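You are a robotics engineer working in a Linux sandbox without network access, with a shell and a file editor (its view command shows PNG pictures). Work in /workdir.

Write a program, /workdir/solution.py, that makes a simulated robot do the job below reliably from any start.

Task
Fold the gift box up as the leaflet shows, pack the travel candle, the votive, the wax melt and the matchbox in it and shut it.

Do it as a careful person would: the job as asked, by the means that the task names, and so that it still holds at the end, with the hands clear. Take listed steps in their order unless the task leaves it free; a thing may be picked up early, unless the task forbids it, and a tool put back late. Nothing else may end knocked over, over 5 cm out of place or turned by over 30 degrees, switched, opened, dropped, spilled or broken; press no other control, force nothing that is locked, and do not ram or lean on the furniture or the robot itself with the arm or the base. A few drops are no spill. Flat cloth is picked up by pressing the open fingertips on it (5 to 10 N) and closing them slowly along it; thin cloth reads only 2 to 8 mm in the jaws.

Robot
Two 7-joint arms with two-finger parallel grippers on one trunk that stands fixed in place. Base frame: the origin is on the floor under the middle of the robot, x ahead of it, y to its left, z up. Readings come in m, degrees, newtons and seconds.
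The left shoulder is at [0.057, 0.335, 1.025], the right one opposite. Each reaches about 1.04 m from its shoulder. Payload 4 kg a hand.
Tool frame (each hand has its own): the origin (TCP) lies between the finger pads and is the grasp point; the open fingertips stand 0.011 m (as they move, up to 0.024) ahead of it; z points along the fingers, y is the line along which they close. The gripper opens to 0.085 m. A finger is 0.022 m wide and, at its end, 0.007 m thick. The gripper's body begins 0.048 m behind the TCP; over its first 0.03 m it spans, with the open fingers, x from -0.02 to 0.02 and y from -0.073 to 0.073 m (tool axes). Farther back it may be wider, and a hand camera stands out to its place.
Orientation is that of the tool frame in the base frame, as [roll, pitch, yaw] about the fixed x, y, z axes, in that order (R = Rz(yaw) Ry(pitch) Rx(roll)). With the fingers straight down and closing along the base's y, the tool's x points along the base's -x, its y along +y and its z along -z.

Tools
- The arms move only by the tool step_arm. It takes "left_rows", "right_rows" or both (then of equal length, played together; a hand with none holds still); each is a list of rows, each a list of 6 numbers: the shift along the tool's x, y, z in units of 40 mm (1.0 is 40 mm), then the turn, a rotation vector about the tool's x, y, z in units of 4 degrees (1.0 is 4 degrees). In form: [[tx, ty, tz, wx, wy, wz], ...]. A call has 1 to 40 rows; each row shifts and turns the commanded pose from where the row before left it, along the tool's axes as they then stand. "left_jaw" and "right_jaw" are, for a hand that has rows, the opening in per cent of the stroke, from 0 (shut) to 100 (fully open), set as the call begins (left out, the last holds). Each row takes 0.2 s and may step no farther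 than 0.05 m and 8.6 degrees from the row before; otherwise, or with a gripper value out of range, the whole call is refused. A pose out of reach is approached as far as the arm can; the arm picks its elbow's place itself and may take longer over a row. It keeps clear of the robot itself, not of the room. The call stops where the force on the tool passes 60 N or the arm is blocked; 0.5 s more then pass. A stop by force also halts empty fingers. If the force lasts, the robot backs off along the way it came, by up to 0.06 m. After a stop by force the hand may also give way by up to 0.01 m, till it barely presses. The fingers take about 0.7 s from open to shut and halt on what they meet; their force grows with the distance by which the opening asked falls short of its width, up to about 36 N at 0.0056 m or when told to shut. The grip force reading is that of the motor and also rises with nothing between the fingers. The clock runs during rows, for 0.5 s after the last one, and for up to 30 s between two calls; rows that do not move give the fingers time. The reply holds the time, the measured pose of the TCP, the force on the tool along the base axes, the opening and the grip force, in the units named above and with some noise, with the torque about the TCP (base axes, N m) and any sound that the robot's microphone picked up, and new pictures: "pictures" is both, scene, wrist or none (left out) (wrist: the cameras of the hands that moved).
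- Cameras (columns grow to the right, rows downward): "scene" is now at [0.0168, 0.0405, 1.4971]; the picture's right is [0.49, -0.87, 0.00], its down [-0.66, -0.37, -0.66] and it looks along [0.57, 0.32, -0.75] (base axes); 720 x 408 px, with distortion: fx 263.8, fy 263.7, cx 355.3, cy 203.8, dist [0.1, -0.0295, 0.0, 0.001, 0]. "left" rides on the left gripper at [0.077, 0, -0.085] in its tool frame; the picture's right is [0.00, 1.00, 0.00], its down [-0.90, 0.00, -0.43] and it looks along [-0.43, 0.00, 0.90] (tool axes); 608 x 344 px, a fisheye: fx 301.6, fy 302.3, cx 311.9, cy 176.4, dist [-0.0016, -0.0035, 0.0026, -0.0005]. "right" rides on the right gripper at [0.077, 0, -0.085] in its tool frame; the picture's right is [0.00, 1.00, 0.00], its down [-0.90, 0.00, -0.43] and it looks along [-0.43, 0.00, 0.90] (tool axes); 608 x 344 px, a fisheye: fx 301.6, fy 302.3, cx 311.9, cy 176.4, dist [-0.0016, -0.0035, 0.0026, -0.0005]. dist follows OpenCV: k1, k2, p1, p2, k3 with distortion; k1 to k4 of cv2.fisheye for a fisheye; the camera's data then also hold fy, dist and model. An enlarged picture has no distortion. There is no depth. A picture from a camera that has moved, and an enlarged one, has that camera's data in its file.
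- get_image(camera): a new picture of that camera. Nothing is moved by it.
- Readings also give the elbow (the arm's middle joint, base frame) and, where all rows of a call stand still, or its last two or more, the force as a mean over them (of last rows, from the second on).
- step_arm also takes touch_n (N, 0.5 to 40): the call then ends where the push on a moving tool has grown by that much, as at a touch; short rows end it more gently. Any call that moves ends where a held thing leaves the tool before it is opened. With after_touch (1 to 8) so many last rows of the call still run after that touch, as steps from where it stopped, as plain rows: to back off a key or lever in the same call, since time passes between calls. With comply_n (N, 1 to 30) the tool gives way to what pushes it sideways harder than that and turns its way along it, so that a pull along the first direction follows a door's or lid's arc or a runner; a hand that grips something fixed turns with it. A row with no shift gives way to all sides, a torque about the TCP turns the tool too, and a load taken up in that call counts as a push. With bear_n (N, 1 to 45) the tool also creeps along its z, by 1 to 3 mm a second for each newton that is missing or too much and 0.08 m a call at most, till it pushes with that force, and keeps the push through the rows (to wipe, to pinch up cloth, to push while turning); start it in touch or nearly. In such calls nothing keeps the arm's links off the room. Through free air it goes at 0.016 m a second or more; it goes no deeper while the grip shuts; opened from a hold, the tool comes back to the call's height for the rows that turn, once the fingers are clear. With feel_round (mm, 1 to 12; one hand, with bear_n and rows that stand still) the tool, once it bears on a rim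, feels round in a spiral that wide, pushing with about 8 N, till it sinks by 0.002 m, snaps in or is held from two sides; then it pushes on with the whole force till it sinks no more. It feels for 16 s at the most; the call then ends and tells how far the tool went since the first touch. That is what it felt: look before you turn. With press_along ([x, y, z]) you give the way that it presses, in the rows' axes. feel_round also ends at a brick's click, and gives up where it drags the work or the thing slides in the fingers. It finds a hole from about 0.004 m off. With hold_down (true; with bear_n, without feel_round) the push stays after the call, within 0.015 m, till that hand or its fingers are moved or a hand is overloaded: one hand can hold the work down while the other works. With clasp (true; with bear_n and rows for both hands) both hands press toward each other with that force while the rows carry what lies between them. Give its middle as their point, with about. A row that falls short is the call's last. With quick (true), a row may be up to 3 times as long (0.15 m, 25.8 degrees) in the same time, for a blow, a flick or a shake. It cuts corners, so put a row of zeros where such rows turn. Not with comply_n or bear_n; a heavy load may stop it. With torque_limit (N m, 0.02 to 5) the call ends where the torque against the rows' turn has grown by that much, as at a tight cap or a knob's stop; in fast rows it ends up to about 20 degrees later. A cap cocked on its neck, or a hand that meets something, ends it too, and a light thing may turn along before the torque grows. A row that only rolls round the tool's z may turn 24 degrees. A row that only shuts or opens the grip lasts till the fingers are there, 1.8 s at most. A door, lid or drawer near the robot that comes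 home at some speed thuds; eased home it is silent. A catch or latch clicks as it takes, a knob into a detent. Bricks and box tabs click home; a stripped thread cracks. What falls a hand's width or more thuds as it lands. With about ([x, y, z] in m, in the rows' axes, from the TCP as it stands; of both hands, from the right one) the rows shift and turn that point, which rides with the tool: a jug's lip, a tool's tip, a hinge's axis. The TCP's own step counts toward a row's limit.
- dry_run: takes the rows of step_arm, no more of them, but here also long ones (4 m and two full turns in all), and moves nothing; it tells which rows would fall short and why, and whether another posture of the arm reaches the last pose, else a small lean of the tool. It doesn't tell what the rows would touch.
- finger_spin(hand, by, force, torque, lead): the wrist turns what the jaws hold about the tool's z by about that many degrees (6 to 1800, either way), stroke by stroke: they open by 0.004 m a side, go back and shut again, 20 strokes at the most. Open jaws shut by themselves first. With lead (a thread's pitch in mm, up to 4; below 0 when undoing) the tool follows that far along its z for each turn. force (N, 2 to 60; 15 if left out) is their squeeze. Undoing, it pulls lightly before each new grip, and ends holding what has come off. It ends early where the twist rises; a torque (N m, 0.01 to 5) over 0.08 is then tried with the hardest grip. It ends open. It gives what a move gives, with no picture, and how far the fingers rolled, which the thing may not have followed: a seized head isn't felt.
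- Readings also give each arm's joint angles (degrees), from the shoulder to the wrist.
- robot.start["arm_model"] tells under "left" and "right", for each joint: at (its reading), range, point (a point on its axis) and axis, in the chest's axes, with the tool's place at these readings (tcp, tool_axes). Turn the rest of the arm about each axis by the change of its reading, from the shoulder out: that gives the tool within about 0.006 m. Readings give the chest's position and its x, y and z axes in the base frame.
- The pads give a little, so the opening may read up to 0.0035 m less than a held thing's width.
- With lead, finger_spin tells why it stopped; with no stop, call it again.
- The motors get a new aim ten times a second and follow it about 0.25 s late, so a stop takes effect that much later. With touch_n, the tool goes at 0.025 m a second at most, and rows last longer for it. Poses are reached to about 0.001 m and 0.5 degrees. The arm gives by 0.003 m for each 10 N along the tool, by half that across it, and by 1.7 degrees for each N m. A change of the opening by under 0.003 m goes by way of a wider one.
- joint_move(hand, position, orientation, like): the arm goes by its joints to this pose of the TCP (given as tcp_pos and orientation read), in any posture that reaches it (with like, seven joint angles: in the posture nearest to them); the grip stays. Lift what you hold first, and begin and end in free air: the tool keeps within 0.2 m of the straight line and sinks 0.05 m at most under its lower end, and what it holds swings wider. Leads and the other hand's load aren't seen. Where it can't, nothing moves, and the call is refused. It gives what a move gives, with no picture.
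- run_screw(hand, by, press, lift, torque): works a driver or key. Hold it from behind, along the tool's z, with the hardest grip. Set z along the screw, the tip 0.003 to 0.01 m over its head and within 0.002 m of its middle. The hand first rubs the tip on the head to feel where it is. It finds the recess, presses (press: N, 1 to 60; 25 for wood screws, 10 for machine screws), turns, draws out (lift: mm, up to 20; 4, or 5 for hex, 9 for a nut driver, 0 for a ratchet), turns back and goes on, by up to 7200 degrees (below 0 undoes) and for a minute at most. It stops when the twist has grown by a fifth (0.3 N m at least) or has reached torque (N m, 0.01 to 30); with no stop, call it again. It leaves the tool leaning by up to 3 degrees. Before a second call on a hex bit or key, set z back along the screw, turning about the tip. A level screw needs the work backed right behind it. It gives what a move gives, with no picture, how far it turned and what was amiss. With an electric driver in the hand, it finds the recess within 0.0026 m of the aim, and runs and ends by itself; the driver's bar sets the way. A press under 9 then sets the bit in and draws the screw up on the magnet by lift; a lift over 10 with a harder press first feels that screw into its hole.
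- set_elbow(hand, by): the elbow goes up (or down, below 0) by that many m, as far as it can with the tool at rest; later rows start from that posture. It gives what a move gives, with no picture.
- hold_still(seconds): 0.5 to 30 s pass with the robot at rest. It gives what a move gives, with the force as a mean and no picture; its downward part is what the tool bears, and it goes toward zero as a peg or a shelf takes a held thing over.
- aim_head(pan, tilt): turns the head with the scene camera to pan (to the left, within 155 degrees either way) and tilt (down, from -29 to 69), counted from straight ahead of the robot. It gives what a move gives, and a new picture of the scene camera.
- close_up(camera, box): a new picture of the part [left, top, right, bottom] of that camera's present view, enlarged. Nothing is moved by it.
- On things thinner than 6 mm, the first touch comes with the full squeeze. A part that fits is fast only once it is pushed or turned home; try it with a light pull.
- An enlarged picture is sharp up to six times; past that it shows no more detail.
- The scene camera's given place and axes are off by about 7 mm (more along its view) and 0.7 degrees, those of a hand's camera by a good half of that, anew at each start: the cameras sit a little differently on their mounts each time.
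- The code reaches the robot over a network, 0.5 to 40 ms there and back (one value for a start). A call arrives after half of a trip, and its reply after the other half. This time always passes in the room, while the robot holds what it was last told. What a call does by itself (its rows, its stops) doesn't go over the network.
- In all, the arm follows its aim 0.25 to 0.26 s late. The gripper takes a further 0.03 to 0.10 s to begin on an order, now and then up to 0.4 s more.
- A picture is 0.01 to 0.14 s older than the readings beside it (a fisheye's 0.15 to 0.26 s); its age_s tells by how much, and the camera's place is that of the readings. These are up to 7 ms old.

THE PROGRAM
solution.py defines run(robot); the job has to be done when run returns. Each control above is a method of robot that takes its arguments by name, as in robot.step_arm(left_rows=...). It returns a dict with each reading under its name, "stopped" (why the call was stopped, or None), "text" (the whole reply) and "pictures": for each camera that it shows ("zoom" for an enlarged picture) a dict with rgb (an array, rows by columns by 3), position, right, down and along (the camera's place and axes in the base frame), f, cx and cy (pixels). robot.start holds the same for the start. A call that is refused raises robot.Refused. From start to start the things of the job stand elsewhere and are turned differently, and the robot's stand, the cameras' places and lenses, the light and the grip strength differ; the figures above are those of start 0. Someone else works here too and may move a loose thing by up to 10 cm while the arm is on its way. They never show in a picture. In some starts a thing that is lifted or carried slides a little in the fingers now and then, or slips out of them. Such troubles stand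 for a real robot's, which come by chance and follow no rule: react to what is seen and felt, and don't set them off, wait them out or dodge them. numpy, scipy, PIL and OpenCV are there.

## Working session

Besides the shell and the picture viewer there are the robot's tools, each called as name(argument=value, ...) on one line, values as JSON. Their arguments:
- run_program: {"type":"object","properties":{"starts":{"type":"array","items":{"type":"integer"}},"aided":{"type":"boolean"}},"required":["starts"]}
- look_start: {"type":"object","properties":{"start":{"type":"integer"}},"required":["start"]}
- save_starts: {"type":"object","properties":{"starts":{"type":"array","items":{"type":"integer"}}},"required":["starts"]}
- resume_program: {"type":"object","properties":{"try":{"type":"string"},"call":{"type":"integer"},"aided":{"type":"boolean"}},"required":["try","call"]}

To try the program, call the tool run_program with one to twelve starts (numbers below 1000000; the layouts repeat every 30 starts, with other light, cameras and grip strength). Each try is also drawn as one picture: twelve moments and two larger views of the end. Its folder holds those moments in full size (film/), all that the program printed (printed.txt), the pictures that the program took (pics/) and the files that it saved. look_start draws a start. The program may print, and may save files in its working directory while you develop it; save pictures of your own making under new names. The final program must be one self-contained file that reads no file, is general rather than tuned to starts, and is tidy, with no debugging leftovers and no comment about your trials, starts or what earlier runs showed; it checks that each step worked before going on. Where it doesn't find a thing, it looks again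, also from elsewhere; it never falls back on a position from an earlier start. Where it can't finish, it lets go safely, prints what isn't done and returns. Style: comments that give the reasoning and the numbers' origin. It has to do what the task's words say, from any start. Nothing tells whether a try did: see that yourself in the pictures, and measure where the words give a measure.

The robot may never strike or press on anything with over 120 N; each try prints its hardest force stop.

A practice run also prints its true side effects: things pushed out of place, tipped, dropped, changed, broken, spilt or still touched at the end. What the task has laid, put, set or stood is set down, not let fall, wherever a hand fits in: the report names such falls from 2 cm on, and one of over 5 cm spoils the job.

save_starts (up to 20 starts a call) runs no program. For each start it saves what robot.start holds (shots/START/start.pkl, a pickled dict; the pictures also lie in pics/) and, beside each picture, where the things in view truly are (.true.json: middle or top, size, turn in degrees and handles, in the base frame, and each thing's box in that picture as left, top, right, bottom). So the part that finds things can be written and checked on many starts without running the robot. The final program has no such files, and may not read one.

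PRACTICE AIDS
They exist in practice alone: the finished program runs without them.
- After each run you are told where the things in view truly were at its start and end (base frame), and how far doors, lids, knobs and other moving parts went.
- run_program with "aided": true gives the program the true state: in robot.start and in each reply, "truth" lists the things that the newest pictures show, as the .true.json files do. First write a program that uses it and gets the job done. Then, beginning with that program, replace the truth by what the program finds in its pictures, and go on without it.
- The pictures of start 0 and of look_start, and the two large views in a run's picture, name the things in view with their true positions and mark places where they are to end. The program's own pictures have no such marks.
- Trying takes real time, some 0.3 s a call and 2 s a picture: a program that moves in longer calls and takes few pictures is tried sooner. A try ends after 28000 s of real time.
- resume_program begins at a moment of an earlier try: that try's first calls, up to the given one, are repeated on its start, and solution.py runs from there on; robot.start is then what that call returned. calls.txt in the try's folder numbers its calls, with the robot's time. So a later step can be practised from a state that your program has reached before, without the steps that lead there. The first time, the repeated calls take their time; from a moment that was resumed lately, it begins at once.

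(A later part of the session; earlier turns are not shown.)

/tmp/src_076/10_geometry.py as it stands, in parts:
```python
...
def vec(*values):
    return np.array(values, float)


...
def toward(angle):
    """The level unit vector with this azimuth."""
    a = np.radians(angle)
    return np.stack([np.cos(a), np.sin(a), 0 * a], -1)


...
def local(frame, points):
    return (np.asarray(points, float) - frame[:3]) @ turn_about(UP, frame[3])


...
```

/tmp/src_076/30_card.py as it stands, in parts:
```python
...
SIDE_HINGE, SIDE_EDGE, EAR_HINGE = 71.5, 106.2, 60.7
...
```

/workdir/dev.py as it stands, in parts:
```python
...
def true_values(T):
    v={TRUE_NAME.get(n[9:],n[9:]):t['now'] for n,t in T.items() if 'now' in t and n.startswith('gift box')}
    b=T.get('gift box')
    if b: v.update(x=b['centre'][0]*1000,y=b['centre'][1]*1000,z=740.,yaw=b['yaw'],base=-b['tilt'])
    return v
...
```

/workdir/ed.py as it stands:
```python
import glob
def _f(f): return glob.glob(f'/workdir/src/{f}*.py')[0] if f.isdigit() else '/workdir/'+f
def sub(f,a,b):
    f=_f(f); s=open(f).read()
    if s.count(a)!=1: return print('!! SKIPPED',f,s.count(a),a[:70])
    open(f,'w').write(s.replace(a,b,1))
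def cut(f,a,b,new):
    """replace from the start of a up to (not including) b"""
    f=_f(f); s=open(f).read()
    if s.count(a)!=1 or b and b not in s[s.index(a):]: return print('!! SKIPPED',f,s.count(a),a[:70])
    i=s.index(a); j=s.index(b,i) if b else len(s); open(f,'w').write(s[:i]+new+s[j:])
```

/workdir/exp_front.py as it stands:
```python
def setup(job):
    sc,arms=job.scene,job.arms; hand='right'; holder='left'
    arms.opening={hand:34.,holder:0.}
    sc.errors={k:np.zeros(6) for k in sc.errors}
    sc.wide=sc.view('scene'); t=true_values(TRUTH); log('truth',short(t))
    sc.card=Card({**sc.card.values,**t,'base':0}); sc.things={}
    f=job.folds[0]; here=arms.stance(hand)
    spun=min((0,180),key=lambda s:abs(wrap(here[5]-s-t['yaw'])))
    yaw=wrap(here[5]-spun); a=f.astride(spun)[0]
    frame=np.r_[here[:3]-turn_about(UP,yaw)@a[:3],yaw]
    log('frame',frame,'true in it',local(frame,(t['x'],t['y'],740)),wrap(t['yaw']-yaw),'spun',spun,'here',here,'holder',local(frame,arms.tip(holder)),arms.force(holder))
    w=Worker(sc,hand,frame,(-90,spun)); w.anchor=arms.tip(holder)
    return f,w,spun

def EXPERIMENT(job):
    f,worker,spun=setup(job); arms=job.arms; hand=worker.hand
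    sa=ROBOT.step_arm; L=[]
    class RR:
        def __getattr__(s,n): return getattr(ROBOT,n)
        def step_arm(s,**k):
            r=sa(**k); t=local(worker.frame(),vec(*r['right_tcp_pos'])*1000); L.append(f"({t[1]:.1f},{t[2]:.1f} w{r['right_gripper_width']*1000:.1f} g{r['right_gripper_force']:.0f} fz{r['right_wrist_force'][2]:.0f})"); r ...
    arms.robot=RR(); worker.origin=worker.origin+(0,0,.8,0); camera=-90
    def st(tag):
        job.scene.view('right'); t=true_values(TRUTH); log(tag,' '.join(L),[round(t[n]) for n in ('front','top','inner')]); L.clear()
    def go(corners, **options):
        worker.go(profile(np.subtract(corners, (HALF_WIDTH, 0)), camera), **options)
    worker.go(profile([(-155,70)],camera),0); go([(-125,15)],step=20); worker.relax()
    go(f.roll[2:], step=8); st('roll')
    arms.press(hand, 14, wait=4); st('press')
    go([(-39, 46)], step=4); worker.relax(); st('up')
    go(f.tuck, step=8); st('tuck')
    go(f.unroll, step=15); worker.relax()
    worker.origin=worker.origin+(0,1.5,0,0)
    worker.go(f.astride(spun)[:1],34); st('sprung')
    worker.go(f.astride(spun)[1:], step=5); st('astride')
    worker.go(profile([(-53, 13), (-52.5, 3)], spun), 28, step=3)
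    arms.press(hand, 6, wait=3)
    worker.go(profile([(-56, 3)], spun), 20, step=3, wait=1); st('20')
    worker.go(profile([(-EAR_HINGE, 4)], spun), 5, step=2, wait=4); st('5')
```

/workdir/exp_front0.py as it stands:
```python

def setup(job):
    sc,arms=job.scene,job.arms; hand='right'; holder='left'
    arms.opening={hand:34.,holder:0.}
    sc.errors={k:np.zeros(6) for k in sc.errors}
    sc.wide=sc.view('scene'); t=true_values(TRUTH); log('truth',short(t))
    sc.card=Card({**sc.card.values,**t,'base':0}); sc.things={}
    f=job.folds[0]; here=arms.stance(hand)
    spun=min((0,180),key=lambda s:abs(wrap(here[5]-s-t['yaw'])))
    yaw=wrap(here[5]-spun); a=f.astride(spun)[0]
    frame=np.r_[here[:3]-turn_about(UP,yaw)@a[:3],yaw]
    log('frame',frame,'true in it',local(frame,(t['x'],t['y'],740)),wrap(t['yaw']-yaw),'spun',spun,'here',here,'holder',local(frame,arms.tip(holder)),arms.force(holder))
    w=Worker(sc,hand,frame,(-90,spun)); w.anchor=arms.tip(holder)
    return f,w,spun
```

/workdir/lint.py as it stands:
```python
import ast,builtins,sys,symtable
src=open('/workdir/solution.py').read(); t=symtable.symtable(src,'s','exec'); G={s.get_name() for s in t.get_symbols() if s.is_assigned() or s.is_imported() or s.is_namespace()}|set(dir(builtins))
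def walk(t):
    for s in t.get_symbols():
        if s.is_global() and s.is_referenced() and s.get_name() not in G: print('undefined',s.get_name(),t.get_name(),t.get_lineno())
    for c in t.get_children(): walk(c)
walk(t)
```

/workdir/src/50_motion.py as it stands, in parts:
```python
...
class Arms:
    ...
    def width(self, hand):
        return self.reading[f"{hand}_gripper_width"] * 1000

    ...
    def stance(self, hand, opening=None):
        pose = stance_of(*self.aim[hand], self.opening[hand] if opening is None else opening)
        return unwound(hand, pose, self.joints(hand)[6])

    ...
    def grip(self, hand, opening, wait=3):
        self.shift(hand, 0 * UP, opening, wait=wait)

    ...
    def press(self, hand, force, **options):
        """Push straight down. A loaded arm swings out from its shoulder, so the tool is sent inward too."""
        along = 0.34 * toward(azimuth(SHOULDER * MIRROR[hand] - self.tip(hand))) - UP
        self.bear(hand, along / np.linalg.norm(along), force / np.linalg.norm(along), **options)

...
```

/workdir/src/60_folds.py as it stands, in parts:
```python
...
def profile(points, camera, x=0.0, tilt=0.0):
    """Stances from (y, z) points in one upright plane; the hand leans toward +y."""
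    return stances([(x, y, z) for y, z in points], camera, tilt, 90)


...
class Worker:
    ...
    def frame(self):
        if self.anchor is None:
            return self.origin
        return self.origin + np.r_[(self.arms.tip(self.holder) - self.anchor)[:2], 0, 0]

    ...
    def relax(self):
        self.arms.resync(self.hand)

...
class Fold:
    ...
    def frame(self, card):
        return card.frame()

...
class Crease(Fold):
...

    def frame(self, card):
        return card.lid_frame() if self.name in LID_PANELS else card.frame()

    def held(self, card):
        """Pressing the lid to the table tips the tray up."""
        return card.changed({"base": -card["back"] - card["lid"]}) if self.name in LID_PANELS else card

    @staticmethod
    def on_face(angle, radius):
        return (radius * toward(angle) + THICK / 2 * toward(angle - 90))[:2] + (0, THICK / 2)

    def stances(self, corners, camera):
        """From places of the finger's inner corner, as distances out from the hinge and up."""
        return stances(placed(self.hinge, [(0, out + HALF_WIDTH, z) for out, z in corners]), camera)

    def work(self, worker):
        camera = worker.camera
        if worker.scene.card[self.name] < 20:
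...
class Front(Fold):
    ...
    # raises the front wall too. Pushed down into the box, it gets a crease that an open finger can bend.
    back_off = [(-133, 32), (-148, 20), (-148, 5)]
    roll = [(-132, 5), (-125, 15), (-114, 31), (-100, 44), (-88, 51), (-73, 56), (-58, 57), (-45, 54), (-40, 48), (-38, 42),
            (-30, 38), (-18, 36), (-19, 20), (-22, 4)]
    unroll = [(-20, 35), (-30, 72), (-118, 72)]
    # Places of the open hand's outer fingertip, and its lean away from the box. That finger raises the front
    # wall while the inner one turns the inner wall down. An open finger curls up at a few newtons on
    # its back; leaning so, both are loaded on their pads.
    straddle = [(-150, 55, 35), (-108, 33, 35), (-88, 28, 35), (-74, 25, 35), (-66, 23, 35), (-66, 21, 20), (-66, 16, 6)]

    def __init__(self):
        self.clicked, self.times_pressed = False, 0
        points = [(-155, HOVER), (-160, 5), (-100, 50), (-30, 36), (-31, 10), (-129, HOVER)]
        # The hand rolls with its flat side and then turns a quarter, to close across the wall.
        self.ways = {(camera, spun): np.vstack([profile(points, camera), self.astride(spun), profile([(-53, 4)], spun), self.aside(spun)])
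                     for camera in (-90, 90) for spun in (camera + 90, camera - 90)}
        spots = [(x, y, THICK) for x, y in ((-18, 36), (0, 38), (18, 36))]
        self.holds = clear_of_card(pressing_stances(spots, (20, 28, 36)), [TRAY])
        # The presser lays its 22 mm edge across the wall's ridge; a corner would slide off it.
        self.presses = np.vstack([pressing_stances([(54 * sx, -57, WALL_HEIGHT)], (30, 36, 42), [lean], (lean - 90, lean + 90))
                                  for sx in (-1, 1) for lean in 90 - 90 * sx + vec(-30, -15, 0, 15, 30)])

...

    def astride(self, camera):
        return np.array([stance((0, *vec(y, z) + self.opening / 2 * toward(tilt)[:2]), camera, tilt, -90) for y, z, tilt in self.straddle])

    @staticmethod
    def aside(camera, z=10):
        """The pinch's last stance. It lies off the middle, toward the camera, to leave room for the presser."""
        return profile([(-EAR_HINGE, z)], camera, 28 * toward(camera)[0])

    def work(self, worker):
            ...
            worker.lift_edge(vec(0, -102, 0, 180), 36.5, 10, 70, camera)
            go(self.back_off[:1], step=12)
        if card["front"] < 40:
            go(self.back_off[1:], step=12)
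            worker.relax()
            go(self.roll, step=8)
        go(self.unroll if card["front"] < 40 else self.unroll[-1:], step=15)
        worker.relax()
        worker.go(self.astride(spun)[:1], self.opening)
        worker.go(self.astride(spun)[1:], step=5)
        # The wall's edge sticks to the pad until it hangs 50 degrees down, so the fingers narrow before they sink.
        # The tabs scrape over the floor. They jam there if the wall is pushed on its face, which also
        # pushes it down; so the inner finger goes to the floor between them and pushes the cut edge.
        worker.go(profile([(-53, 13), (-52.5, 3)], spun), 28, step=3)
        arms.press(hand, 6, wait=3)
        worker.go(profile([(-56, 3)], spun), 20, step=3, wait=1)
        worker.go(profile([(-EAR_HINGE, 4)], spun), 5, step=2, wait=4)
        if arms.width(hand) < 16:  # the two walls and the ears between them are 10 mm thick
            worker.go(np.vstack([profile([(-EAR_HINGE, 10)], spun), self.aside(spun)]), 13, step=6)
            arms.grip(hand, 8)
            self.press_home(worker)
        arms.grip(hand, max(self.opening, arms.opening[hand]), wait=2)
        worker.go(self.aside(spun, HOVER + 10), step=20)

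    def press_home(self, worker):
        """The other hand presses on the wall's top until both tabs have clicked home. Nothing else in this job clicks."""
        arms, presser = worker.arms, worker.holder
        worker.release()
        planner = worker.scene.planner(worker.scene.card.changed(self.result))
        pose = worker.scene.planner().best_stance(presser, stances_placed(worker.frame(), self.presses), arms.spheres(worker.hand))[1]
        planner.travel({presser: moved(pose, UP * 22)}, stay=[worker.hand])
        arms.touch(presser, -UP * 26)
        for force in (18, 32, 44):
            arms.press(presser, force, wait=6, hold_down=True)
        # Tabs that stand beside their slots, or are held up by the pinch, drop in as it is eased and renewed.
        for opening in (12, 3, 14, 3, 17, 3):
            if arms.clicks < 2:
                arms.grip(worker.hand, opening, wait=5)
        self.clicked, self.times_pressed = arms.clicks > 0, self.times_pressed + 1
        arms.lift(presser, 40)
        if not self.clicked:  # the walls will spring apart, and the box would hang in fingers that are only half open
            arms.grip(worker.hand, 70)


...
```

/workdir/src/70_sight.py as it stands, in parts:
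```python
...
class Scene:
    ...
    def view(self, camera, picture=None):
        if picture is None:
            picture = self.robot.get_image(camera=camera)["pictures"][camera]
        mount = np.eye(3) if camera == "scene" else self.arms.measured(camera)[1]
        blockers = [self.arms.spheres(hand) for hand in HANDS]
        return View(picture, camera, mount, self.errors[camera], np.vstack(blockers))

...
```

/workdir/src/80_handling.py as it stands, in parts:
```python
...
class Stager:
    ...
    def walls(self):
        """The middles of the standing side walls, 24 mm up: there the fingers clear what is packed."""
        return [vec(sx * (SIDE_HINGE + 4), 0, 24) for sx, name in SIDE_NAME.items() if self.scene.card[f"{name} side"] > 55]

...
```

```bash
cd /workdir; python3 - <<'E'
from ed import *
sub('60','''(-66, 23, 35), (-66, 21, 20), (-66, 16, 6)]
''','''(-66, 23, 35), (-67, 21, 20)]
    # Pushed on its cut edge while it hangs less than 55 degrees down, the inner wall sticks to the pad and bends the
    # wall's top backward. So the hand narrows, by these openings and places, to keep its fingertip on the face till 62.
    narrowing = {29: [(-67, 23, 12)], 24: [(-66.5, 22, 4), (-66.5, 12, 0), (-66.5, 3, 0)]}
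''')
sub('60','''    def astride(self, camera):
        return np.array([stance((0, *vec(y, z) + self.opening / 2 * toward(tilt)[:2]), camera, tilt, -90) for y, z, tilt in self.straddle])
''','''    def astride(self, camera, opening=opening):
        places = self.narrowing.get(opening, self.straddle)
        return np.array([stance((0, *vec(y, z) + opening / 2 * toward(tilt)[:2]), camera, tilt, -90) for y, z, tilt in places])
''')
cut('60','''        # The wall's edge sticks to the pad until''','''        arms.press(hand, 6, wait=3)''','''        for opening in self.narrowing:
            worker.go(self.astride(spun, opening), opening, step=3)
        # From here on the tabs scrape over the floor. They jam there if the wall is still pushed on its face,
        # which also pushes it down; so the inner finger goes to the floor between them and pushes the cut edge.
''')
sub('60','''worker.go(profile([(-56, 3)], spun), 20, step=3, wait=1)''','''worker.go(profile([(-57, 3)], spun), 18, step=3, wait=1)''')
s=open('exp_front0.py').read()
open('exp_front.py','w').write(s.replace("f.astride(spun)[0]","f.astride(spun)[0]")+'''
def EXPERIMENT(job):
    f,worker,spun=setup(job); arms=job.arms; hand=worker.hand
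    sa=ROBOT.step_arm; L=[]
    class RR:
        def __getattr__(s,n): return getattr(ROBOT,n)
        def step_arm(s,**k):
            r=sa(**k); t=local(worker.frame(),vec(*r['right_tcp_pos'])*1000); L.append(f"({t[1]:.1f},{t[2]:.1f} w{r['right_gripper_width']*1000:.1f} g{r['right_gripper_force']:.0f} fz{r['right_wrist_force'][2]:.0f})"); return r
    arms.robot=RR(); o=worker.origin.copy()
    def st(tag):
        job.scene.view('right'); t=true_values(TRUTH); log(tag,' '.join(L),[round(t[n]) for n in ('front','top','inner')]); L.clear()
    for k,(dy,dz) in enumerate([(1.5,.8),(-1.5,1.5),(1.5,1.5)]):
        worker.origin=o+(0,dy,dz,0)
        if k:
            arms.grip(hand,34,wait=2); worker.go(profile([(-60,70)],spun),step=30); worker.relax(); worker.go(f.astride(spun)[:1],34); L.clear()
        worker.go(f.astride(spun)[1:], step=5 if k==0 else 9)
        for opening in f.narrowing:
            worker.go(f.astride(spun, opening), opening, step=3)
        arms.press(hand, 6, wait=3); st(f'floor {dy} {dz}')
        worker.go(profile([(-57, 3)], spun), 18, step=3, wait=1)
        worker.go(profile([(-EAR_HINGE, 4)], spun), 5, step=2, wait=4); st('  end')
''')
E
./B from=078_start122:6 call=224 exp=exp_front.py
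```

```text
078_start122 call 224
```

resume_program(try="079_start152", call=224, aided=true)

```text
start 152: the program ran to its end; ended at 416 s after 33 calls; force stops 0; side effects: gift is still touched; gift front is still touched; gift inner is still touched; picture: runs/084_start152/film.png
truly, at the start (base frame, m): gift box middle [0.598, -0.002, 0.741], turned -43.0 degrees; travel candle middle [0.401, 0.251, 0.753], turned -48.0 degrees; gift box inside top [0.599, -0.001, 0.743], turned -43.0 degrees; votive middle [0.68, -0.153, 0.754], turned -150.0 degrees; wax melt middle [0.523, 0.163, 0.749], turned 76.0 degrees; matchbox middle [0.749, -0.27, 0.748], turned -72.0 degrees; gift box left back ear middle [0.589, 0.117, 0.741], turned to 0.0 degrees (shut 90.0, open 0.0); gift box left side middle [0.533, 0.059, 0.741], turned to 0.0 degrees (shut 90.0, open 0.0); gift box left lid wing middle [0.65, 0.169, 0.741], turned to 0.0 degrees (shut 90.0, open 0.0); gift box inner wall middle [0.514, -0.092, 0.741], turned to 0.0 degrees (shut 90.0, open 0.0); gift box wall top middle [0.528, -0.077, 0.741], turned to 0.0 degrees (shut 90.0, open 0.0); gift box right front ear middle [0.607, -0.123, 0.741], turned to 0.0 degrees (shut 90.0, open 0.0); gift box front wall middle [0.542, -0.062, 0.741], turned to -0.0 degrees (shut 90.0, open 0.0); gift box left front ear middle [0.477, -0.001, 0.741], turned to 0.0 degrees (shut 90.0, open 0.0); gift box back wall middle [0.654, 0.057, 0.741], turned to -0.0 degrees (shut 90.0, open 0.0); gift box lid middle [0.707, 0.113, 0.741], turned to -0.0 degrees (shut 90.0, open 0.0)
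truly, at the end (base frame, m): gift box middle [0.525, 0.022, 0.741], turned 0.0 degrees; travel candle middle [0.378, 0.243, 0.753], turned -48.0 degrees; gift box inside top [0.525, 0.024, 0.743], turned 0.0 degrees; votive middle [0.679, -0.181, 0.754], turned -149.0 degrees; wax melt middle [0.365, 0.136, 0.749], turned 76.0 degrees; matchbox middle [0.749, -0.27, 0.748], turned -72.0 degrees; gift box inner wall middle [0.525, -0.035, 0.763], turned to 123.2 degrees (shut 90.0, open 0.0); gift box front wall middle [0.525, -0.041, 0.759], turned to 90.9 degrees (shut 90.0, open 0.0); gift box wall top middle [0.525, -0.038, 0.779], turned to 54.3 degrees (shut 90.0, open 0.0); gift box left back ear middle [0.472, 0.083, 0.76], turned to 91.2 degrees (shut 90.0, open 0.0); gift box back wall middle [0.525, 0.104, 0.742], turned to 0.5 degrees (shut 90.0, open 0.0); gift box right front ear middle [0.577, -0.038, 0.76], turned to 90.0 degrees (shut 90.0, open 0.0); gift box left front ear middle [0.474, -0.038, 0.76], turned to 90.0 degrees (shut 90.0, open 0.0); gift box right back ear middle [0.578, 0.083, 0.76], turned to 91.3 degrees (shut 90.0, open 0.0); gift box left side middle [0.452, 0.022, 0.759], turned to 85.6 degrees (shut 90.0, open 0.0); gift box right side middle [0.598, 0.023, 0.759], turned to 85.6 degrees (shut 90.0, open 0.0)
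truly, parts that move: gift box left back ear turns from 90 (shut) to 0 (open) degrees: 0 at the start, 0 to 91.3 on the way, 91.2 at the end; gift box left side turns from 90 (shut) to 0 (open) degrees: 0 at the start, 0 to 86.2 on the way, 85.6 at the end; gift box left lid wing turns from 90 (shut) to 0 (open) degrees: 0 at the start, 0 to 0 on the way, 0 at the end; gift box inner wall turns from 90 (shut) to 0 (open) degrees: 0 at the start, 0 to 123.3 on the way, 123.2 at the end; gift box wall top turns from 90 (shut) to 0 (open) degrees: 0 at the start, 0 to 57.7 on the way, 54.3 at the end; gift box right front ear turns from 90 (shut) to 0 (open) degrees: 0 at the start, 0 to 93.8 on the way, 90 at the end; gift box front wall turns from 90 (shut) to 0 (open) degrees: -0 at the start, -0 to 90.9 on the way, 90.9 at the end; gift box left front ear turns from 90 (shut) to 0 (open) degrees: 0 at the start, 0 to 92.8 on the way, 90 at the end
```

```bash
cd /workdir; d=$(ls -d runs/084*); cat $d/log.txt | cut -c1-330; ls $d/pics | grep png
```

```text
[225 365s] truth LBE=91 back=0 RBE=91 LS=85 inner=40 top=32 RS=84 front=48 LFE=88 RFE=88 x=526 y=23 z=740 yaw=0 base=0
[225 365s] frame [527.2  23.4 739.    0.4] true in it [-1.2 -0.4  1. ] -0.4312422970422176 spun 0 here [ 528.2 -112.7  803.8    0.2  -34.7    0.4] holder [-12.7  26.4   7.8] [ 1.5  1.5 27.5]
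[228 375s]     STOP stopped in row 4 (right hand): the held thing left the tool; the commanded pose is now the measured one
[231 378s] floor 1.5 0.8 (-59.0,50.2 w34.2 g0 fz2) (-58.0,49.8 w27.4 g3 fz-0) (-57.9,50.3 w25.5 g2 fz1) (-55.1,26.8 w26.9 g1 fz4) (-54.6,26.6 w26.2 g8 fz6) [88, 42, 103]
[234 382s]   end (-56.8,26.7 w20.8 g11 fz6) (-62.3,27.1 w10.0 g29 fz6) [91, 54, 123]
[242 395s] floor -1.5 1.5 (-58.6,48.8 w35.0 g0 fz0) (-58.0,49.8 w30.0 g1 fz0) (-54.2,28.1 w24.5 g1 fz1) (-54.7,26.1 w24.5 g1 fz4) [88, 48, 107]
[245 398s]   end (-54.8,26.3 w18.7 g11 fz6) (-59.4,26.6 w9.6 g17 fz1) [91, 58, 121]
[251 409s]     STOP stopped in row 3 (right hand): the held thing left the tool; the commanded pose is now the measured one
[254 413s] floor 1.5 1.5 (-59.3,50.1 w34.8 g1 fz-0) (-58.9,50.4 w25.8 g2 fz0) (-58.2,50.4 w25.2 g0 fz0) (-54.7,27.7 w24.9 g2 fz3) (-54.9,26.1 w24.9 g2 fz6) [88, 45, 102]
[257 416s]   end (-57.1,26.3 w20.4 g9 fz4) (-61.9,26.3 w9.9 g30 fz3) [91, 54, 123]
264_scene.png
270_right.png
273_right.png
282_right.png
285_right.png
295_right.png
298_right.png
```

```bash
cd /workdir; python3 - <<'E'
from ed import *
cut('60','''    # Pushed on its cut edge while''','''
    def __init__(self):
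        self.clicked''','''    # Pushed on its cut edge while it hangs less than 55 degrees down, the inner wall sticks to the pad and bends the
    # wall's top backward. So the hand narrows at these places, and its fingertip stays on the face till about 65.
    narrowing = [(-67, 23, 12)]
    sinking = [(-66.5, 22, 4), (-66.5, 12, 0), (-66.5, 3, 0)]
''')
sub('60','''        self.clicked, self.times_pressed = False, 0
''','''        self.clicked, self.times_pressed = False, 0
        self.narrow_openings = itertools.cycle((23, 20, 26))  # one for each attempt: the creases' stiffness shifts the best
''')
sub('60','''self.astride(spun), profile([(-53, 4)], spun), self.aside(spun)])''','''self.astride(self.straddle, spun), profile([(-53, 4)], spun), self.aside(spun)])''')
cut('60','''    def astride(self, camera, opening=opening):''','''        return np.array([stance((0, *vec(y, z) + opening''','''    @staticmethod
    def astride(places, camera, opening=opening):
''')
cut('60','''        worker.go(self.astride(spun)[:1], self.opening)''','''        if arms.width(hand) < 16:''','''        worker.go(self.astride(self.straddle[:1], spun), self.opening)
        self.pinch(worker, next(self.narrow_openings))
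''')
sub('60','''    def press_home(self, worker):''','''    def pinch(self, worker, narrow):
        """Turn the inner wall down and close the fingers on both walls."""
        spun = worker.camera[1]
        for places, opening, step in ((self.straddle[1:], self.opening, 5), (self.narrowing, (self.opening + narrow) / 2, 3), (self.sinking, narrow, 3)):
            worker.go(self.astride(places, spun, opening), opening, step=step)
        # From here on the tabs scrape over the floor. They jam there if the wall is still pushed on its face,
        # which also pushes it down; so the inner finger goes to the floor between them and pushes the cut edge.
        worker.arms.press(worker.hand, 6, wait=3)
        worker.go(self.astride([(-66, 3, 0)], spun, narrow - 6), narrow - 6, step=3, wait=1)
        worker.go(profile([(-EAR_HINGE, 4)], spun), 5, step=2, wait=4)

    def press_home(self, worker):''')
s=open('exp_front0.py').read()
open('exp_front.py','w').write(s.replace("f.astride(spun)[0]","f.astride(f.straddle,spun)[0]")+'''
def EXPERIMENT(job):
    f,worker,spun=setup(job); arms=job.arms; hand=worker.hand
    sa=ROBOT.step_arm; L=[]
    class RR:
        def __getattr__(s,n): return getattr(ROBOT,n)
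        def step_arm(s,**k):
            r=sa(**k); t=local(worker.frame(),vec(*r['right_tcp_pos'])*1000); L.append(f"({t[1]:.1f},{t[2]:.1f} w{r['right_gripper_width']*1000:.1f} g{r['right_gripper_force']:.0f} fz{r['right_wrist_force'][2]:.0f})"); return r
    arms.robot=RR(); o=worker.origin.copy()
    def st(tag):
        job.scene.view('right'); t=true_values(TRUTH); log(tag,' '.join(L),[round(t[n]) for n in ('front','top','inner')]); L.clear()
    worker.origin=o+(0,1,.8,0)
    worker.go(f.astride(f.straddle[1:]+[(-66,16,6)],spun),step=9); arms.grip(hand,5); st('jam')
    for n in (23,20):
        arms.grip(hand,34,wait=2); worker.go(profile([(-60,70)],spun),step=30); worker.relax(); worker.go(f.astride(f.straddle[:1],spun),34); L.clear(); st('sprung')
        f.pinch(worker,n); st(f'pinch {n}')
''')
E
./B from=078_start122:6 call=224 exp=exp_front.py
```

```text
078_start122 call 224
```

resume_program(try="079_start152", call=224, aided=true)

```text
start 152: the program ran to its end; ended at 414 s after 28 calls; force stops 0; side effects: gift is still touched; gift front is still touched; gift inner is still touched; picture: runs/085_start152/film.png
truly, at the start (base frame, m): gift box middle [0.598, -0.002, 0.741], turned -43.0 degrees; travel candle middle [0.401, 0.251, 0.753], turned -48.0 degrees; gift box inside top [0.599, -0.001, 0.743], turned -43.0 degrees; votive middle [0.68, -0.153, 0.754], turned -150.0 degrees; wax melt middle [0.523, 0.163, 0.749], turned 76.0 degrees; matchbox middle [0.749, -0.27, 0.748], turned -72.0 degrees; gift box left back ear middle [0.589, 0.117, 0.741], turned to 0.0 degrees (shut 90.0, open 0.0); gift box left side middle [0.533, 0.059, 0.741], turned to 0.0 degrees (shut 90.0, open 0.0); gift box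 left lid wing middle [0.65, 0.169, 0.741], turned to 0.0 degrees (shut 90.0, open 0.0); gift box inner wall middle [0.514, -0.092, 0.741], turned to 0.0 degrees (shut 90.0, open 0.0); gift box wall top middle [0.528, -0.077, 0.741], turned to 0.0 degrees (shut 90.0, open 0.0); gift box right front ear middle [0.607, -0.123, 0.741], turned to 0.0 degrees (shut 90.0, open 0.0); gift box front wall middle [0.542, -0.062, 0.741], turned to -0.0 degrees (shut 90.0, open 0.0); gift box left front ear middle [0.477, -0.001, 0.741], turned to 0.0 degrees (shut 90.0, open 0.0); gift box back wall middle [0.654, 0.057, 0.741], turned to -0.0 degrees (shut 90.0, open 0.0); gift box lid middle [0.707, 0.113, 0.741], turned to -0.0 degrees (shut 90.0, open 0.0)
truly, at the end (base frame, m): gift box middle [0.525, 0.023, 0.741], turned 0.0 degrees; travel candle middle [0.378, 0.243, 0.753], turned -48.0 degrees; gift box inside top [0.525, 0.024, 0.743], turned 0.0 degrees; votive middle [0.679, -0.181, 0.754], turned -149.0 degrees; wax melt middle [0.365, 0.136, 0.749], turned 76.0 degrees; matchbox middle [0.749, -0.27, 0.748], turned -72.0 degrees; gift box inner wall middle [0.525, -0.035, 0.763], turned to 121.0 degrees (shut 90.0, open 0.0); gift box front wall middle [0.525, -0.041, 0.759], turned to 90.8 degrees (shut 90.0, open 0.0); gift box wall top middle [0.525, -0.038, 0.778], turned to 58.0 degrees (shut 90.0, open 0.0); gift box left back ear middle [0.472, 0.083, 0.76], turned to 91.2 degrees (shut 90.0, open 0.0); gift box back wall middle [0.525, 0.105, 0.742], turned to 0.5 degrees (shut 90.0, open 0.0); gift box right front ear middle [0.577, -0.038, 0.76], turned to 89.9 degrees (shut 90.0, open 0.0); gift box left front ear middle [0.474, -0.038, 0.76],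 turned to 89.9 degrees (shut 90.0, open 0.0); gift box right back ear middle [0.578, 0.083, 0.76], turned to 91.3 degrees (shut 90.0, open 0.0); gift box left side middle [0.452, 0.023, 0.759], turned to 86.0 degrees (shut 90.0, open 0.0); gift box right side middle [0.598, 0.023, 0.759], turned to 86.0 degrees (shut 90.0, open 0.0)
truly, parts that move: gift box left back ear turns from 90 (shut) to 0 (open) degrees: 0 at the start, 0 to 91.3 on the way, 91.2 at the end; gift box left side turns from 90 (shut) to 0 (open) degrees: 0 at the start, 0 to 86.2 on the way, 86 at the end; gift box left lid wing turns from 90 (shut) to 0 (open) degrees: 0 at the start, 0 to 0 on the way, 0 at the end; gift box inner wall turns from 90 (shut) to 0 (open) degrees: 0 at the start, 0 to 121.1 on the way, 121 at the end; gift box wall top turns from 90 (shut) to 0 (open) degrees: 0 at the start, 0 to 58 on the way, 58 at the end; gift box right front ear turns from 90 (shut) to 0 (open) degrees: 0 at the start, 0 to 95.1 on the way, 89.9 at the end; gift box front wall turns from 90 (shut) to 0 (open) degrees: -0 at the start, -0 to 90.8 on the way, 90.8 at the end; gift box left front ear turns from 90 (shut) to 0 (open) degrees: 0 at the start, 0 to 93.3 on the way, 89.9 at the end
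```

```bash
cd /workdir; d=$(ls -d runs/085*); cat $d/log.txt | cut -c1-330; ./B final=1; python3 lint.py; sed -n '/^class Front/,/def press_home/p' solution.py
```

```text
[225 365s] truth LBE=91 back=0 RBE=91 LS=85 inner=40 top=32 RS=84 front=48 LFE=88 RFE=88 x=526 y=23 z=740 yaw=0 base=0
[225 365s] frame [527.2  23.4 739.    0.4] true in it [-1.2 -0.4  1. ] -0.4312422970422176 spun 0 here [ 528.2 -112.7  803.8    0.2  -34.7    0.4] holder [-12.7  26.4   7.8] [ 1.5  1.5 27.5]
[228 373s] jam (-51.5,43.6 w34.4 g1 fz4) (-60.5,43.4 w13.9 g18 fz7) [91, 55, 109]
[232 378s] sprung  [51, 33, 59]
[235 386s]     STOP stopped in row 6 (right hand): the held thing left the tool; the commanded pose is now the measured one
[238 392s]     STOP stopped in row 2 (right hand): the held thing left the tool; the commanded pose is now the measured one
[241 396s] pinch 23 (-60.7,48.8 w34.2 g1 fz0) (-59.3,50.0 w28.9 g1 fz1) (-56.8,45.2 w24.2 g2 fz-0) (-55.5,28.1 w23.4 g2 fz2) (-55.8,26.8 w22.8 g1 fz5) (-57.0,27.2 w18.8 g4 fz2) (-57.7,27.8 w17.3 g2 fz1) (-61.7,27.6 w8.9 g18 fz-4) [91, 58, 121]
[245 401s] sprung  [52, 31, 68]
[252 414s] pinch 20 (-58.9,49.0 w34.2 g1 fz-1) (-58.4,48.7 w24.8 g3 fz-1) (-56.2,30.0 w20.5 g4 fz4) (-56.0,27.9 w20.5 g4 fz4) (-59.0,27.1 w15.3 g5 fz4) (-61.7,27.4 w9.2 g16 fz3) [91, 58, 121]
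class Front(Fold):
    """Raise the front wall, roll the inner wall over it, pinch the two together and press the tabs home."""

    task = "fold the front wall over and lock it"
    result, least = {"front": 89, "top": 87, "inner": 92, **dict.fromkeys([*SIDES_UP, "left front ear", "right front ear"], 89)}, {"front": 75}
    mishaps = [{"front": 52, "top": 54, "inner": inner} for inner in (10, 30, 55)] + [{"front": 45, "top": 36, "inner": 8}, {}]
    opening = 34.0  # spread out, the two walls span 40 mm; in less than that the inner one can't spring up
    # Places of the shut fingers' inner corner. The inner wall is lifted first and then pushed on, which
    # raises the front wall too. Pushed down into the box, it gets a crease that an open finger can bend.
    back_off = [(-133, 32), (-148, 20), (-148, 5)]
    roll = [(-132, 5), (-125, 15), (-114, 31), (-100, 44), (-88, 51), (-73, 56), (-58, 57), (-45, 54), (-40, 48), (-38, 42),
            (-30, 38), (-18, 36), (-19, 20), (-22, 4)]
    unroll = [(-20, 35), (-30, 72), (-118, 72)]
    # Places of the open hand's outer fingertip, and its lean away from the box. That finger raises the front
    # wall while the inner one turns the inner wall down. An open finger curls up at a few newtons on
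    # its back; leaning so, both are loaded on their pads.
    straddle = [(-150, 55, 35), (-108, 33, 35), (-88, 28, 35), (-74, 25, 35), (-66, 23, 35), (-67, 21, 20)]
    # Pushed on its cut edge while it hangs less than 55 degrees down, the inner wall sticks to the pad and bends the
    # wall's top backward. So the hand narrows at these places, and its fingertip stays on the face till about 65.
    narrowing = [(-67, 23, 12)]
    sinking = [(-66.5, 22, 4), (-66.5, 12, 0), (-66.5, 3, 0)]

    def __init__(self):
        self.clicked, self.times_pressed = False, 0
        self.narrow_openings = itertools.cycle((23, 20, 26))  # one for each attempt: the creases' stiffness shifts the best
        points = [(-155, HOVER), (-160, 5), (-100, 50), (-30, 36), (-31, 10), (-129, HOVER)]
        # The hand rolls with its flat side and then turns a quarter, to close across the wall.
        self.ways = {(camera, spun): np.vstack([profile(points, camera), self.astride(self.straddle, spun), profile([(-53, 4)], spun), self.aside(spun)])
                     for camera in (-90, 90) for spun in (camera + 90, camera - 90)}
        spots = [(x, y, THICK) for x, y in ((-18, 36), (0, 38), (18, 36))]
        self.holds = clear_of_card(pressing_stances(spots, (20, 28, 36)), [TRAY])
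        # The presser lays its 22 mm edge across the wall's ridge; a corner would slide off it.
        self.presses = np.vstack([pressing_stances([(54 * sx, -57, WALL_HEIGHT)], (30, 36, 42), [lean], (lean - 90, lean + 90))
                                  for sx in (-1, 1) for lean in 90 - 90 * sx + vec(-30, -15, 0, 15, 30)])

    def plan(self, planner, frame, caution=0.0):
        """These ways suit a wall that faces to the robot's left or right, within 35 degrees."""
        return super().plan(planner, frame, caution) if abs(wrap(2 * frame[3])) < 70 else (HOPELESS, None, None, None)

    def done(self, card):
        """Friction can hold the walls up for a while without the tabs. A wall that didn't click is pressed twice."""
        return (self.clicked or self.times_pressed > 1) and super().done(card)

    @staticmethod
    def astride(places, camera, opening=opening):
        return np.array([stance((0, *vec(y, z) + opening / 2 * toward(tilt)[:2]), camera, tilt, -90) for y, z, tilt in places])

    @staticmethod
    def aside(camera, z=10):
        """The pinch's last stance. It lies off the middle, toward the camera, to leave room for the presser."""
        return profile([(-EAR_HINGE, z)], camera, 28 * toward(camera)[0])

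    def work(self, worker):
        arms, hand, card = worker.arms, worker.hand, worker.scene.card
        camera, spun = worker.camera

        def go(corners, **options):
            worker.go(profile(np.subtract(corners, (HALF_WIDTH, 0)), camera), **options)

        if card["front"] + card["top"] + card["inner"] < 20:
            worker.lift_edge(vec(0, -102, 0, 180), 36.5, 10, 70, camera)
            go(self.back_off[:1], step=12)
        if card["front"] < 40:
            go(self.back_off[1:], step=12)
            worker.relax()
            go(self.roll, step=8)
        go(self.unroll if card["front"] < 40 else self.unroll[-1:], step=15)
        worker.relax()
        worker.go(self.astride(self.straddle[:1], spun), self.opening)
        self.pinch(worker, next(self.narrow_openings))
        if arms.width(hand) < 16:  # the two walls and the ears between them are 10 mm thick
            worker.go(np.vstack([profile([(-EAR_HINGE, 10)], spun), self.aside(spun)]), 13, step=6)
            arms.grip(hand, 8)
            self.press_home(worker)
        arms.grip(hand, max(self.opening, arms.opening[hand]), wait=2)
        worker.go(self.aside(spun, HOVER + 10), step=20)

    def pinch(self, worker, narrow):
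        """Turn the inner wall down and close the fingers on both walls."""
        spun = worker.camera[1]
        for places, opening, step in ((self.straddle[1:], self.opening, 5), (self.narrowing, (self.opening + narrow) / 2, 3), (self.sinking, narrow, 3)):
            worker.go(self.astride(places, spun, opening), opening, step=step)
        # From here on the tabs scrape over the floor. They jam there if the wall is still pushed on its face,
        # which also pushes it down; so the inner finger goes to the floor between them and pushes the cut edge.
        worker.arms.press(worker.hand, 6, wait=3)
        worker.go(self.astride([(-66, 3, 0)], spun, narrow - 6), narrow - 6, step=3, wait=1)
        worker.go(profile([(-EAR_HINGE, 4)], spun), 5, step=2, wait=4)

    def press_home(self, worker):
```

```bash
cd /workdir; cp solution.py final_086.py; python3 -c "import solution"; grep -c "RESUME\|pickle" solution.py
```

```text
0
```

run_program(starts=[158,180,181,183,184,189,192,193,196,197,199,200], aided=false)

```text
start 158: the program ran to its end; ended at 896 s after 556 calls; force stops 0; side effects: none; picture: runs/086_start158/film.png
truly, at the start (base frame, m): gift box middle [0.602, 0.063, 0.741], turned -62.0 degrees; travel candle middle [0.369, 0.142, 0.753], turned 65.0 degrees; gift box inside top [0.603, 0.064, 0.743], turned -62.0 degrees; votive middle [0.942, -0.032, 0.754], turned 175.0 degrees; wax melt middle [0.515, 0.331, 0.749], turned 13.0 degrees; matchbox middle [0.754, -0.129, 0.748], turned -66.0 degrees; gift box right front ear middle [0.571, -0.054, 0.741], turned to 0.0 degrees (shut 90.0, open 0.0); gift box inner wall middle [0.493, 0.005, 0.741], turned to 0.0 degrees (shut 90.0, open 0.0); gift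 box wall top middle [0.511, 0.015, 0.741], turned to 0.0 degrees (shut 90.0, open 0.0); gift box front wall middle [0.529, 0.025, 0.741], turned to -0.0 degrees (shut 90.0, open 0.0); gift box right side middle [0.643, -0.016, 0.741], turned to 0.0 degrees (shut 90.0, open 0.0); gift box left front ear middle [0.487, 0.103, 0.741], turned to 0.0 degrees (shut 90.0, open 0.0); gift box left side middle [0.56, 0.142, 0.741], turned to 0.0 degrees (shut 90.0, open 0.0); gift box right back ear middle [0.715, 0.022, 0.741], turned to 0.0 degrees (shut 90.0, open 0.0); gift box left back ear middle [0.631, 0.179, 0.741], turned to 0.0 degrees (shut 90.0, open 0.0); gift box back wall middle [0.674, 0.101, 0.741], turned to -0.0 degrees (shut 90.0, open 0.0)
truly, at the end (base frame, m): gift box middle [0.529, 0.201, 0.741], turned -166.0 degrees; gift box inside top [0.529, 0.199, 0.743], turned -166.0 degrees; gift box wall top middle [0.514, 0.26, 0.776], turned to 91.6 degrees (shut 90.0, open 0.0); gift box lid middle [0.531, 0.193, 0.776], turned to 94.8 degrees (shut 90.0, open 0.0); gift box lid flap middle [0.516, 0.252, 0.762], turned to 83.9 degrees (shut 90.0, open 0.0); gift box front wall middle [0.513, 0.263, 0.759], turned to 89.1 degrees (shut 90.0, open 0.0); gift box inner wall middle [0.515, 0.256, 0.759], turned to 87.3 degrees (shut 90.0, open 0.0); gift box left lid wing middle [0.595, 0.212, 0.763], turned to 92.5 degrees (shut 90.0, open 0.0); gift box right lid wing middle [0.466, 0.179, 0.763], turned to 92.2 degrees (shut 90.0, open 0.0); gift box left side middle [0.599, 0.218, 0.759], turned to 89.1 degrees (shut 90.0, open 0.0); gift box right side middle [0.459, 0.183, 0.759], turned to 89.2 degrees (shut 90.0, open 0.0); gift box back wall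 middle [0.545, 0.137, 0.759], turned to 85.8 degrees (shut 90.0, open 0.0); gift box left back ear middle [0.594, 0.154, 0.759], turned to 89.0 degrees (shut 90.0, open 0.0); leaflet middle [0.891, 0.336, 0.873], turned -44.0 degrees
truly, parts that move: gift box right front ear turns from 90 (shut) to 0 (open) degrees: 0 at the start, -78.9 to 172 on the way, 89.4 at the end; gift box inner wall turns from 90 (shut) to 0 (open) degrees: 0 at the start, 0 to 108.7 on the way, 87.3 at the end; gift box wall top turns from 90 (shut) to 0 (open) degrees: 0 at the start, 0 to 98 on the way, 91.6 at the end; gift box front wall turns from 90 (shut) to 0 (open) degrees: -0 at the start, -0 to 89.9 on the way, 89.1 at the end; gift box right side turns from 90 (shut) to 0 (open) degrees: 0 at the start, 0 to 161.2 on the way, 89.2 at the end; gift box left front ear turns from 90 (shut) to 0 (open) degrees: 0 at the start, -78.9 to 172 on the way, 89.4 at the end; gift box left side turns from 90 (shut) to 0 (open) degrees: 0 at the start, 0 to 161.6 on the way, 89.1 at the end; gift box right back ear turns from 90 (shut) to 0 (open) degrees: 0 at the start, -78.9 to 172 on the way, 91.2 at the end

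start 180: the program ran to its end; ended at 869 s after 556 calls; force stops 0; side effects: none; picture: runs/086_start180/film.png
truly, at the start (base frame, m): gift box middle [0.604, 0.075, 0.741], turned -58.0 degrees; travel candle middle [0.481, 0.241, 0.753], turned 29.0 degrees; gift box inside top [0.606, 0.075, 0.743], turned -58.0 degrees; votive middle [0.729, -0.093, 0.754], turned 173.0 degrees; wax melt middle [0.65, 0.29, 0.749], turned 33.0 degrees; matchbox middle [0.821, 0.021, 0.748], turned 115.0 degrees; gift box left side middle [0.557, 0.15, 0.741], turned to 0.0 degrees (shut 90.0, open 0.0); gift box left front ear middle [0.488, 0.106, 0.741], turned to 0.0 degrees (shut 90.0, open 0.0); gift box inner wall middle [0.5, 0.009, 0.741], turned to 0.0 degrees (shut 90.0, open 0.0); gift box left back ear middle [0.626, 0.193, 0.741], turned to 0.0 degrees (shut 90.0, open 0.0); gift box wall top middle [0.517, 0.02, 0.741], turned to 0.0 degrees (shut 90.0, open 0.0); gift box right front ear middle [0.582, -0.044, 0.741], turned to 0.0 degrees (shut 90.0, open 0.0); gift box front wall middle [0.535, 0.031, 0.741], turned to -0.0 degrees (shut 90.0, open 0.0); gift box left lid wing middle [0.698, 0.227, 0.741], turned to 0.0 degrees (shut 90.0, open 0.0); gift box back wall middle [0.674, 0.118, 0.741], turned to -0.0 degrees (shut 90.0, open 0.0); gift box right side middle [0.651, -0.001, 0.741], turned to 0.0 degrees (shut 90.0, open 0.0)
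truly, at the end (base frame, m): gift box middle [0.515, 0.2, 0.741], turned -165.0 degrees; gift box inside top [0.516, 0.199, 0.743], turned -165.0 degrees; gift box lid middle [0.517, 0.194, 0.775], turned to 93.6 degrees (shut 90.0, open 0.0); gift box wall top middle [0.5, 0.26, 0.776], turned to 91.1 degrees (shut 90.0, open 0.0); gift box front wall middle [0.499, 0.263, 0.759], turned to 89.1 degrees (shut 90.0, open 0.0); gift box lid flap middle [0.502, 0.252, 0.76], turned to 85.8 degrees (shut 90.0, open 0.0); gift box left front ear middle [0.549, 0.272, 0.759], turned to 89.4 degrees (shut 90.0, open 0.0); gift box inner wall middle [0.501, 0.256, 0.759], turned to 87.8 degrees (shut 90.0, open 0.0); gift box left lid wing middle [0.581, 0.213, 0.762], turned to 92.0 degrees (shut 90.0, open 0.0); gift box right lid wing middle [0.452, 0.179, 0.762], turned to 91.8 degrees (shut 90.0, open 0.0); gift box left side middle [0.585, 0.218, 0.759], turned to 89.0 degrees (shut 90.0, open 0.0); gift box right side middle [0.446, 0.182, 0.759], turned to 89.0 degrees (shut 90.0, open 0.0); gift box back wall middle [0.532, 0.138, 0.759], turned to 87.8 degrees (shut 90.0, open 0.0); gift box left back ear middle [0.58, 0.154, 0.759], turned to 89.4 degrees (shut 90.0, open 0.0); leaflet middle [0.802, 0.427, 0.873], turned -47.0 degrees
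truly, parts that move: gift box left side turns from 90 (shut) to 0 (open) degrees: 0 at the start, 0 to 161.6 on the way, 89 at the end; gift box left front ear turns from 90 (shut) to 0 (open) degrees: 0 at the start, -78.9 to 172 on the way, 89.4 at the end; gift box inner wall turns from 90 (shut) to 0 (open) degrees: 0 at the start, 0 to 103.2 on the way, 87.8 at the end; gift box left back ear turns from 90 (shut) to 0 (open) degrees: 0 at the start, -78.9 to 172 on the way, 89.4 at the end; gift box wall top turns from 90 (shut) to 0 (open) degrees: 0 at the start, 0 to 96 on the way, 91.1 at the end; gift box right front ear turns from 90 (shut) to 0 (open) degrees: 0 at the start, -78.4 to 172 on the way, 89.4 at the end; gift box front wall turns from 90 (shut) to 0 (open) degrees: -0 at the start, -0.2 to 90.4 on the way, 89.1 at the end; gift box left lid wing turns from 90 (shut) to 0 (open) degrees: 0 at the start, 0 to 172 on the way, 92 at the end

start 181: the program ran to its end; ended at 781 s after 502 calls; force stops 0; side effects: none; picture: runs/086_start181/film.png
truly, at the start (base frame, m): gift box middle [0.456, -0.012, 0.741], turned -96.0 degrees; travel candle middle [0.413, 0.299, 0.753], turned 32.0 degrees; gift box inside top [0.457, -0.013, 0.743], turned -96.0 degrees; votive middle [0.376, -0.165, 0.754], turned -50.0 degrees; wax melt middle [0.503, 0.171, 0.749], turned 31.0 degrees; matchbox middle [0.425, -0.25, 0.748], turned -29.0 degrees; gift box left front ear middle [0.384, 0.085, 0.741], turned to 0.0 degrees (shut 90.0, open 0.0); gift box right back ear middle [0.526, -0.11, 0.741], turned to 0.0 degrees (shut 90.0, open 0.0); gift box left side middle [0.466, 0.076, 0.741], turned to 0.0 degrees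 (shut 90.0, open 0.0); gift box right side middle [0.446, -0.101, 0.741], turned to 0.0 degrees (shut 90.0, open 0.0); heart note shelf middle [0.528, -0.393, 0.748], turned 0.0 degrees; gift box right lid wing middle [0.606, -0.109, 0.741], turned to 0.0 degrees (shut 90.0, open 0.0); gift box left back ear middle [0.546, 0.067, 0.741], turned to 0.0 degrees (shut 90.0, open 0.0); gift box right front ear middle [0.364, -0.091, 0.741], turned to 0.0 degrees (shut 90.0, open 0.0); gift box front wall middle [0.374, -0.003, 0.741], turned to -0.0 degrees (shut 90.0, open 0.0); gift box wall top middle [0.354, -0.001, 0.741], turned to 0.0 degrees (shut 90.0, open 0.0)
truly, at the end (base frame, m): gift box middle [0.474, 0.059, 0.741], turned -164.0 degrees; gift box inside top [0.474, 0.057, 0.743], turned -164.0 degrees; gift box wall top middle [0.457, 0.117, 0.776], turned to 91.0 degrees (shut 90.0, open 0.0); gift box lid middle [0.476, 0.052, 0.776], turned to 94.1 degrees (shut 90.0, open 0.0); gift box lid flap middle [0.459, 0.109, 0.762], turned to 84.9 degrees (shut 90.0, open 0.0); gift box front wall middle [0.456, 0.12, 0.759], turned to 89.1 degrees (shut 90.0, open 0.0); gift box inner wall middle [0.458, 0.113, 0.759], turned to 87.9 degrees (shut 90.0, open 0.0); gift box left lid wing middle [0.539, 0.073, 0.763], turned to 91.9 degrees (shut 90.0, open 0.0); gift box right lid wing middle [0.411, 0.035, 0.763], turned to 91.6 degrees (shut 90.0, open 0.0); gift box left side middle [0.543, 0.079, 0.759], turned to 89.0 degrees (shut 90.0, open 0.0); gift box right side middle [0.405, 0.038, 0.759], turned to 89.0 degrees (shut 90.0, open 0.0); gift box back wall middle [0.492, -0.004, 0.759], turned to 86.6 degrees (shut 90.0, open 0.0); gift box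 left back ear middle [0.541, 0.015, 0.759], turned to 90.2 degrees (shut 90.0, open 0.0); leaflet middle [0.852, 0.098, 0.873], turned -84.0 degrees
truly, parts that move: gift box left front ear turns from 90 (shut) to 0 (open) degrees: 0 at the start, -78.9 to 172.1 on the way, 89.4 at the end; gift box right back ear turns from 90 (shut) to 0 (open) degrees: 0 at the start, -78.9 to 172 on the way, 91.1 at the end; gift box left side turns from 90 (shut) to 0 (open) degrees: 0 at the start, 0 to 161.8 on the way, 89 at the end; gift box right side turns from 90 (shut) to 0 (open) degrees: 0 at the start, 0 to 161.8 on the way, 89 at the end; gift box right lid wing turns from 90 (shut) to 0 (open) degrees: 0 at the start, 0 to 172 on the way, 91.6 at the end; gift box left back ear turns from 90 (shut) to 0 (open) degrees: 0 at the start, -78.9 to 172.1 on the way, 90.2 at the end; gift box right front ear turns from 90 (shut) to 0 (open) degrees: 0 at the start, -78.9 to 172 on the way, 89.4 at the end; gift box front wall turns from 90 (shut) to 0 (open) degrees: -0 at the start, -0.3 to 90.8 on the way, 89.1 at the end

start 183: the program ran to its end; ended at 755 s after 492 calls; force stops 0; side effects: none; picture: runs/086_start183/film.png
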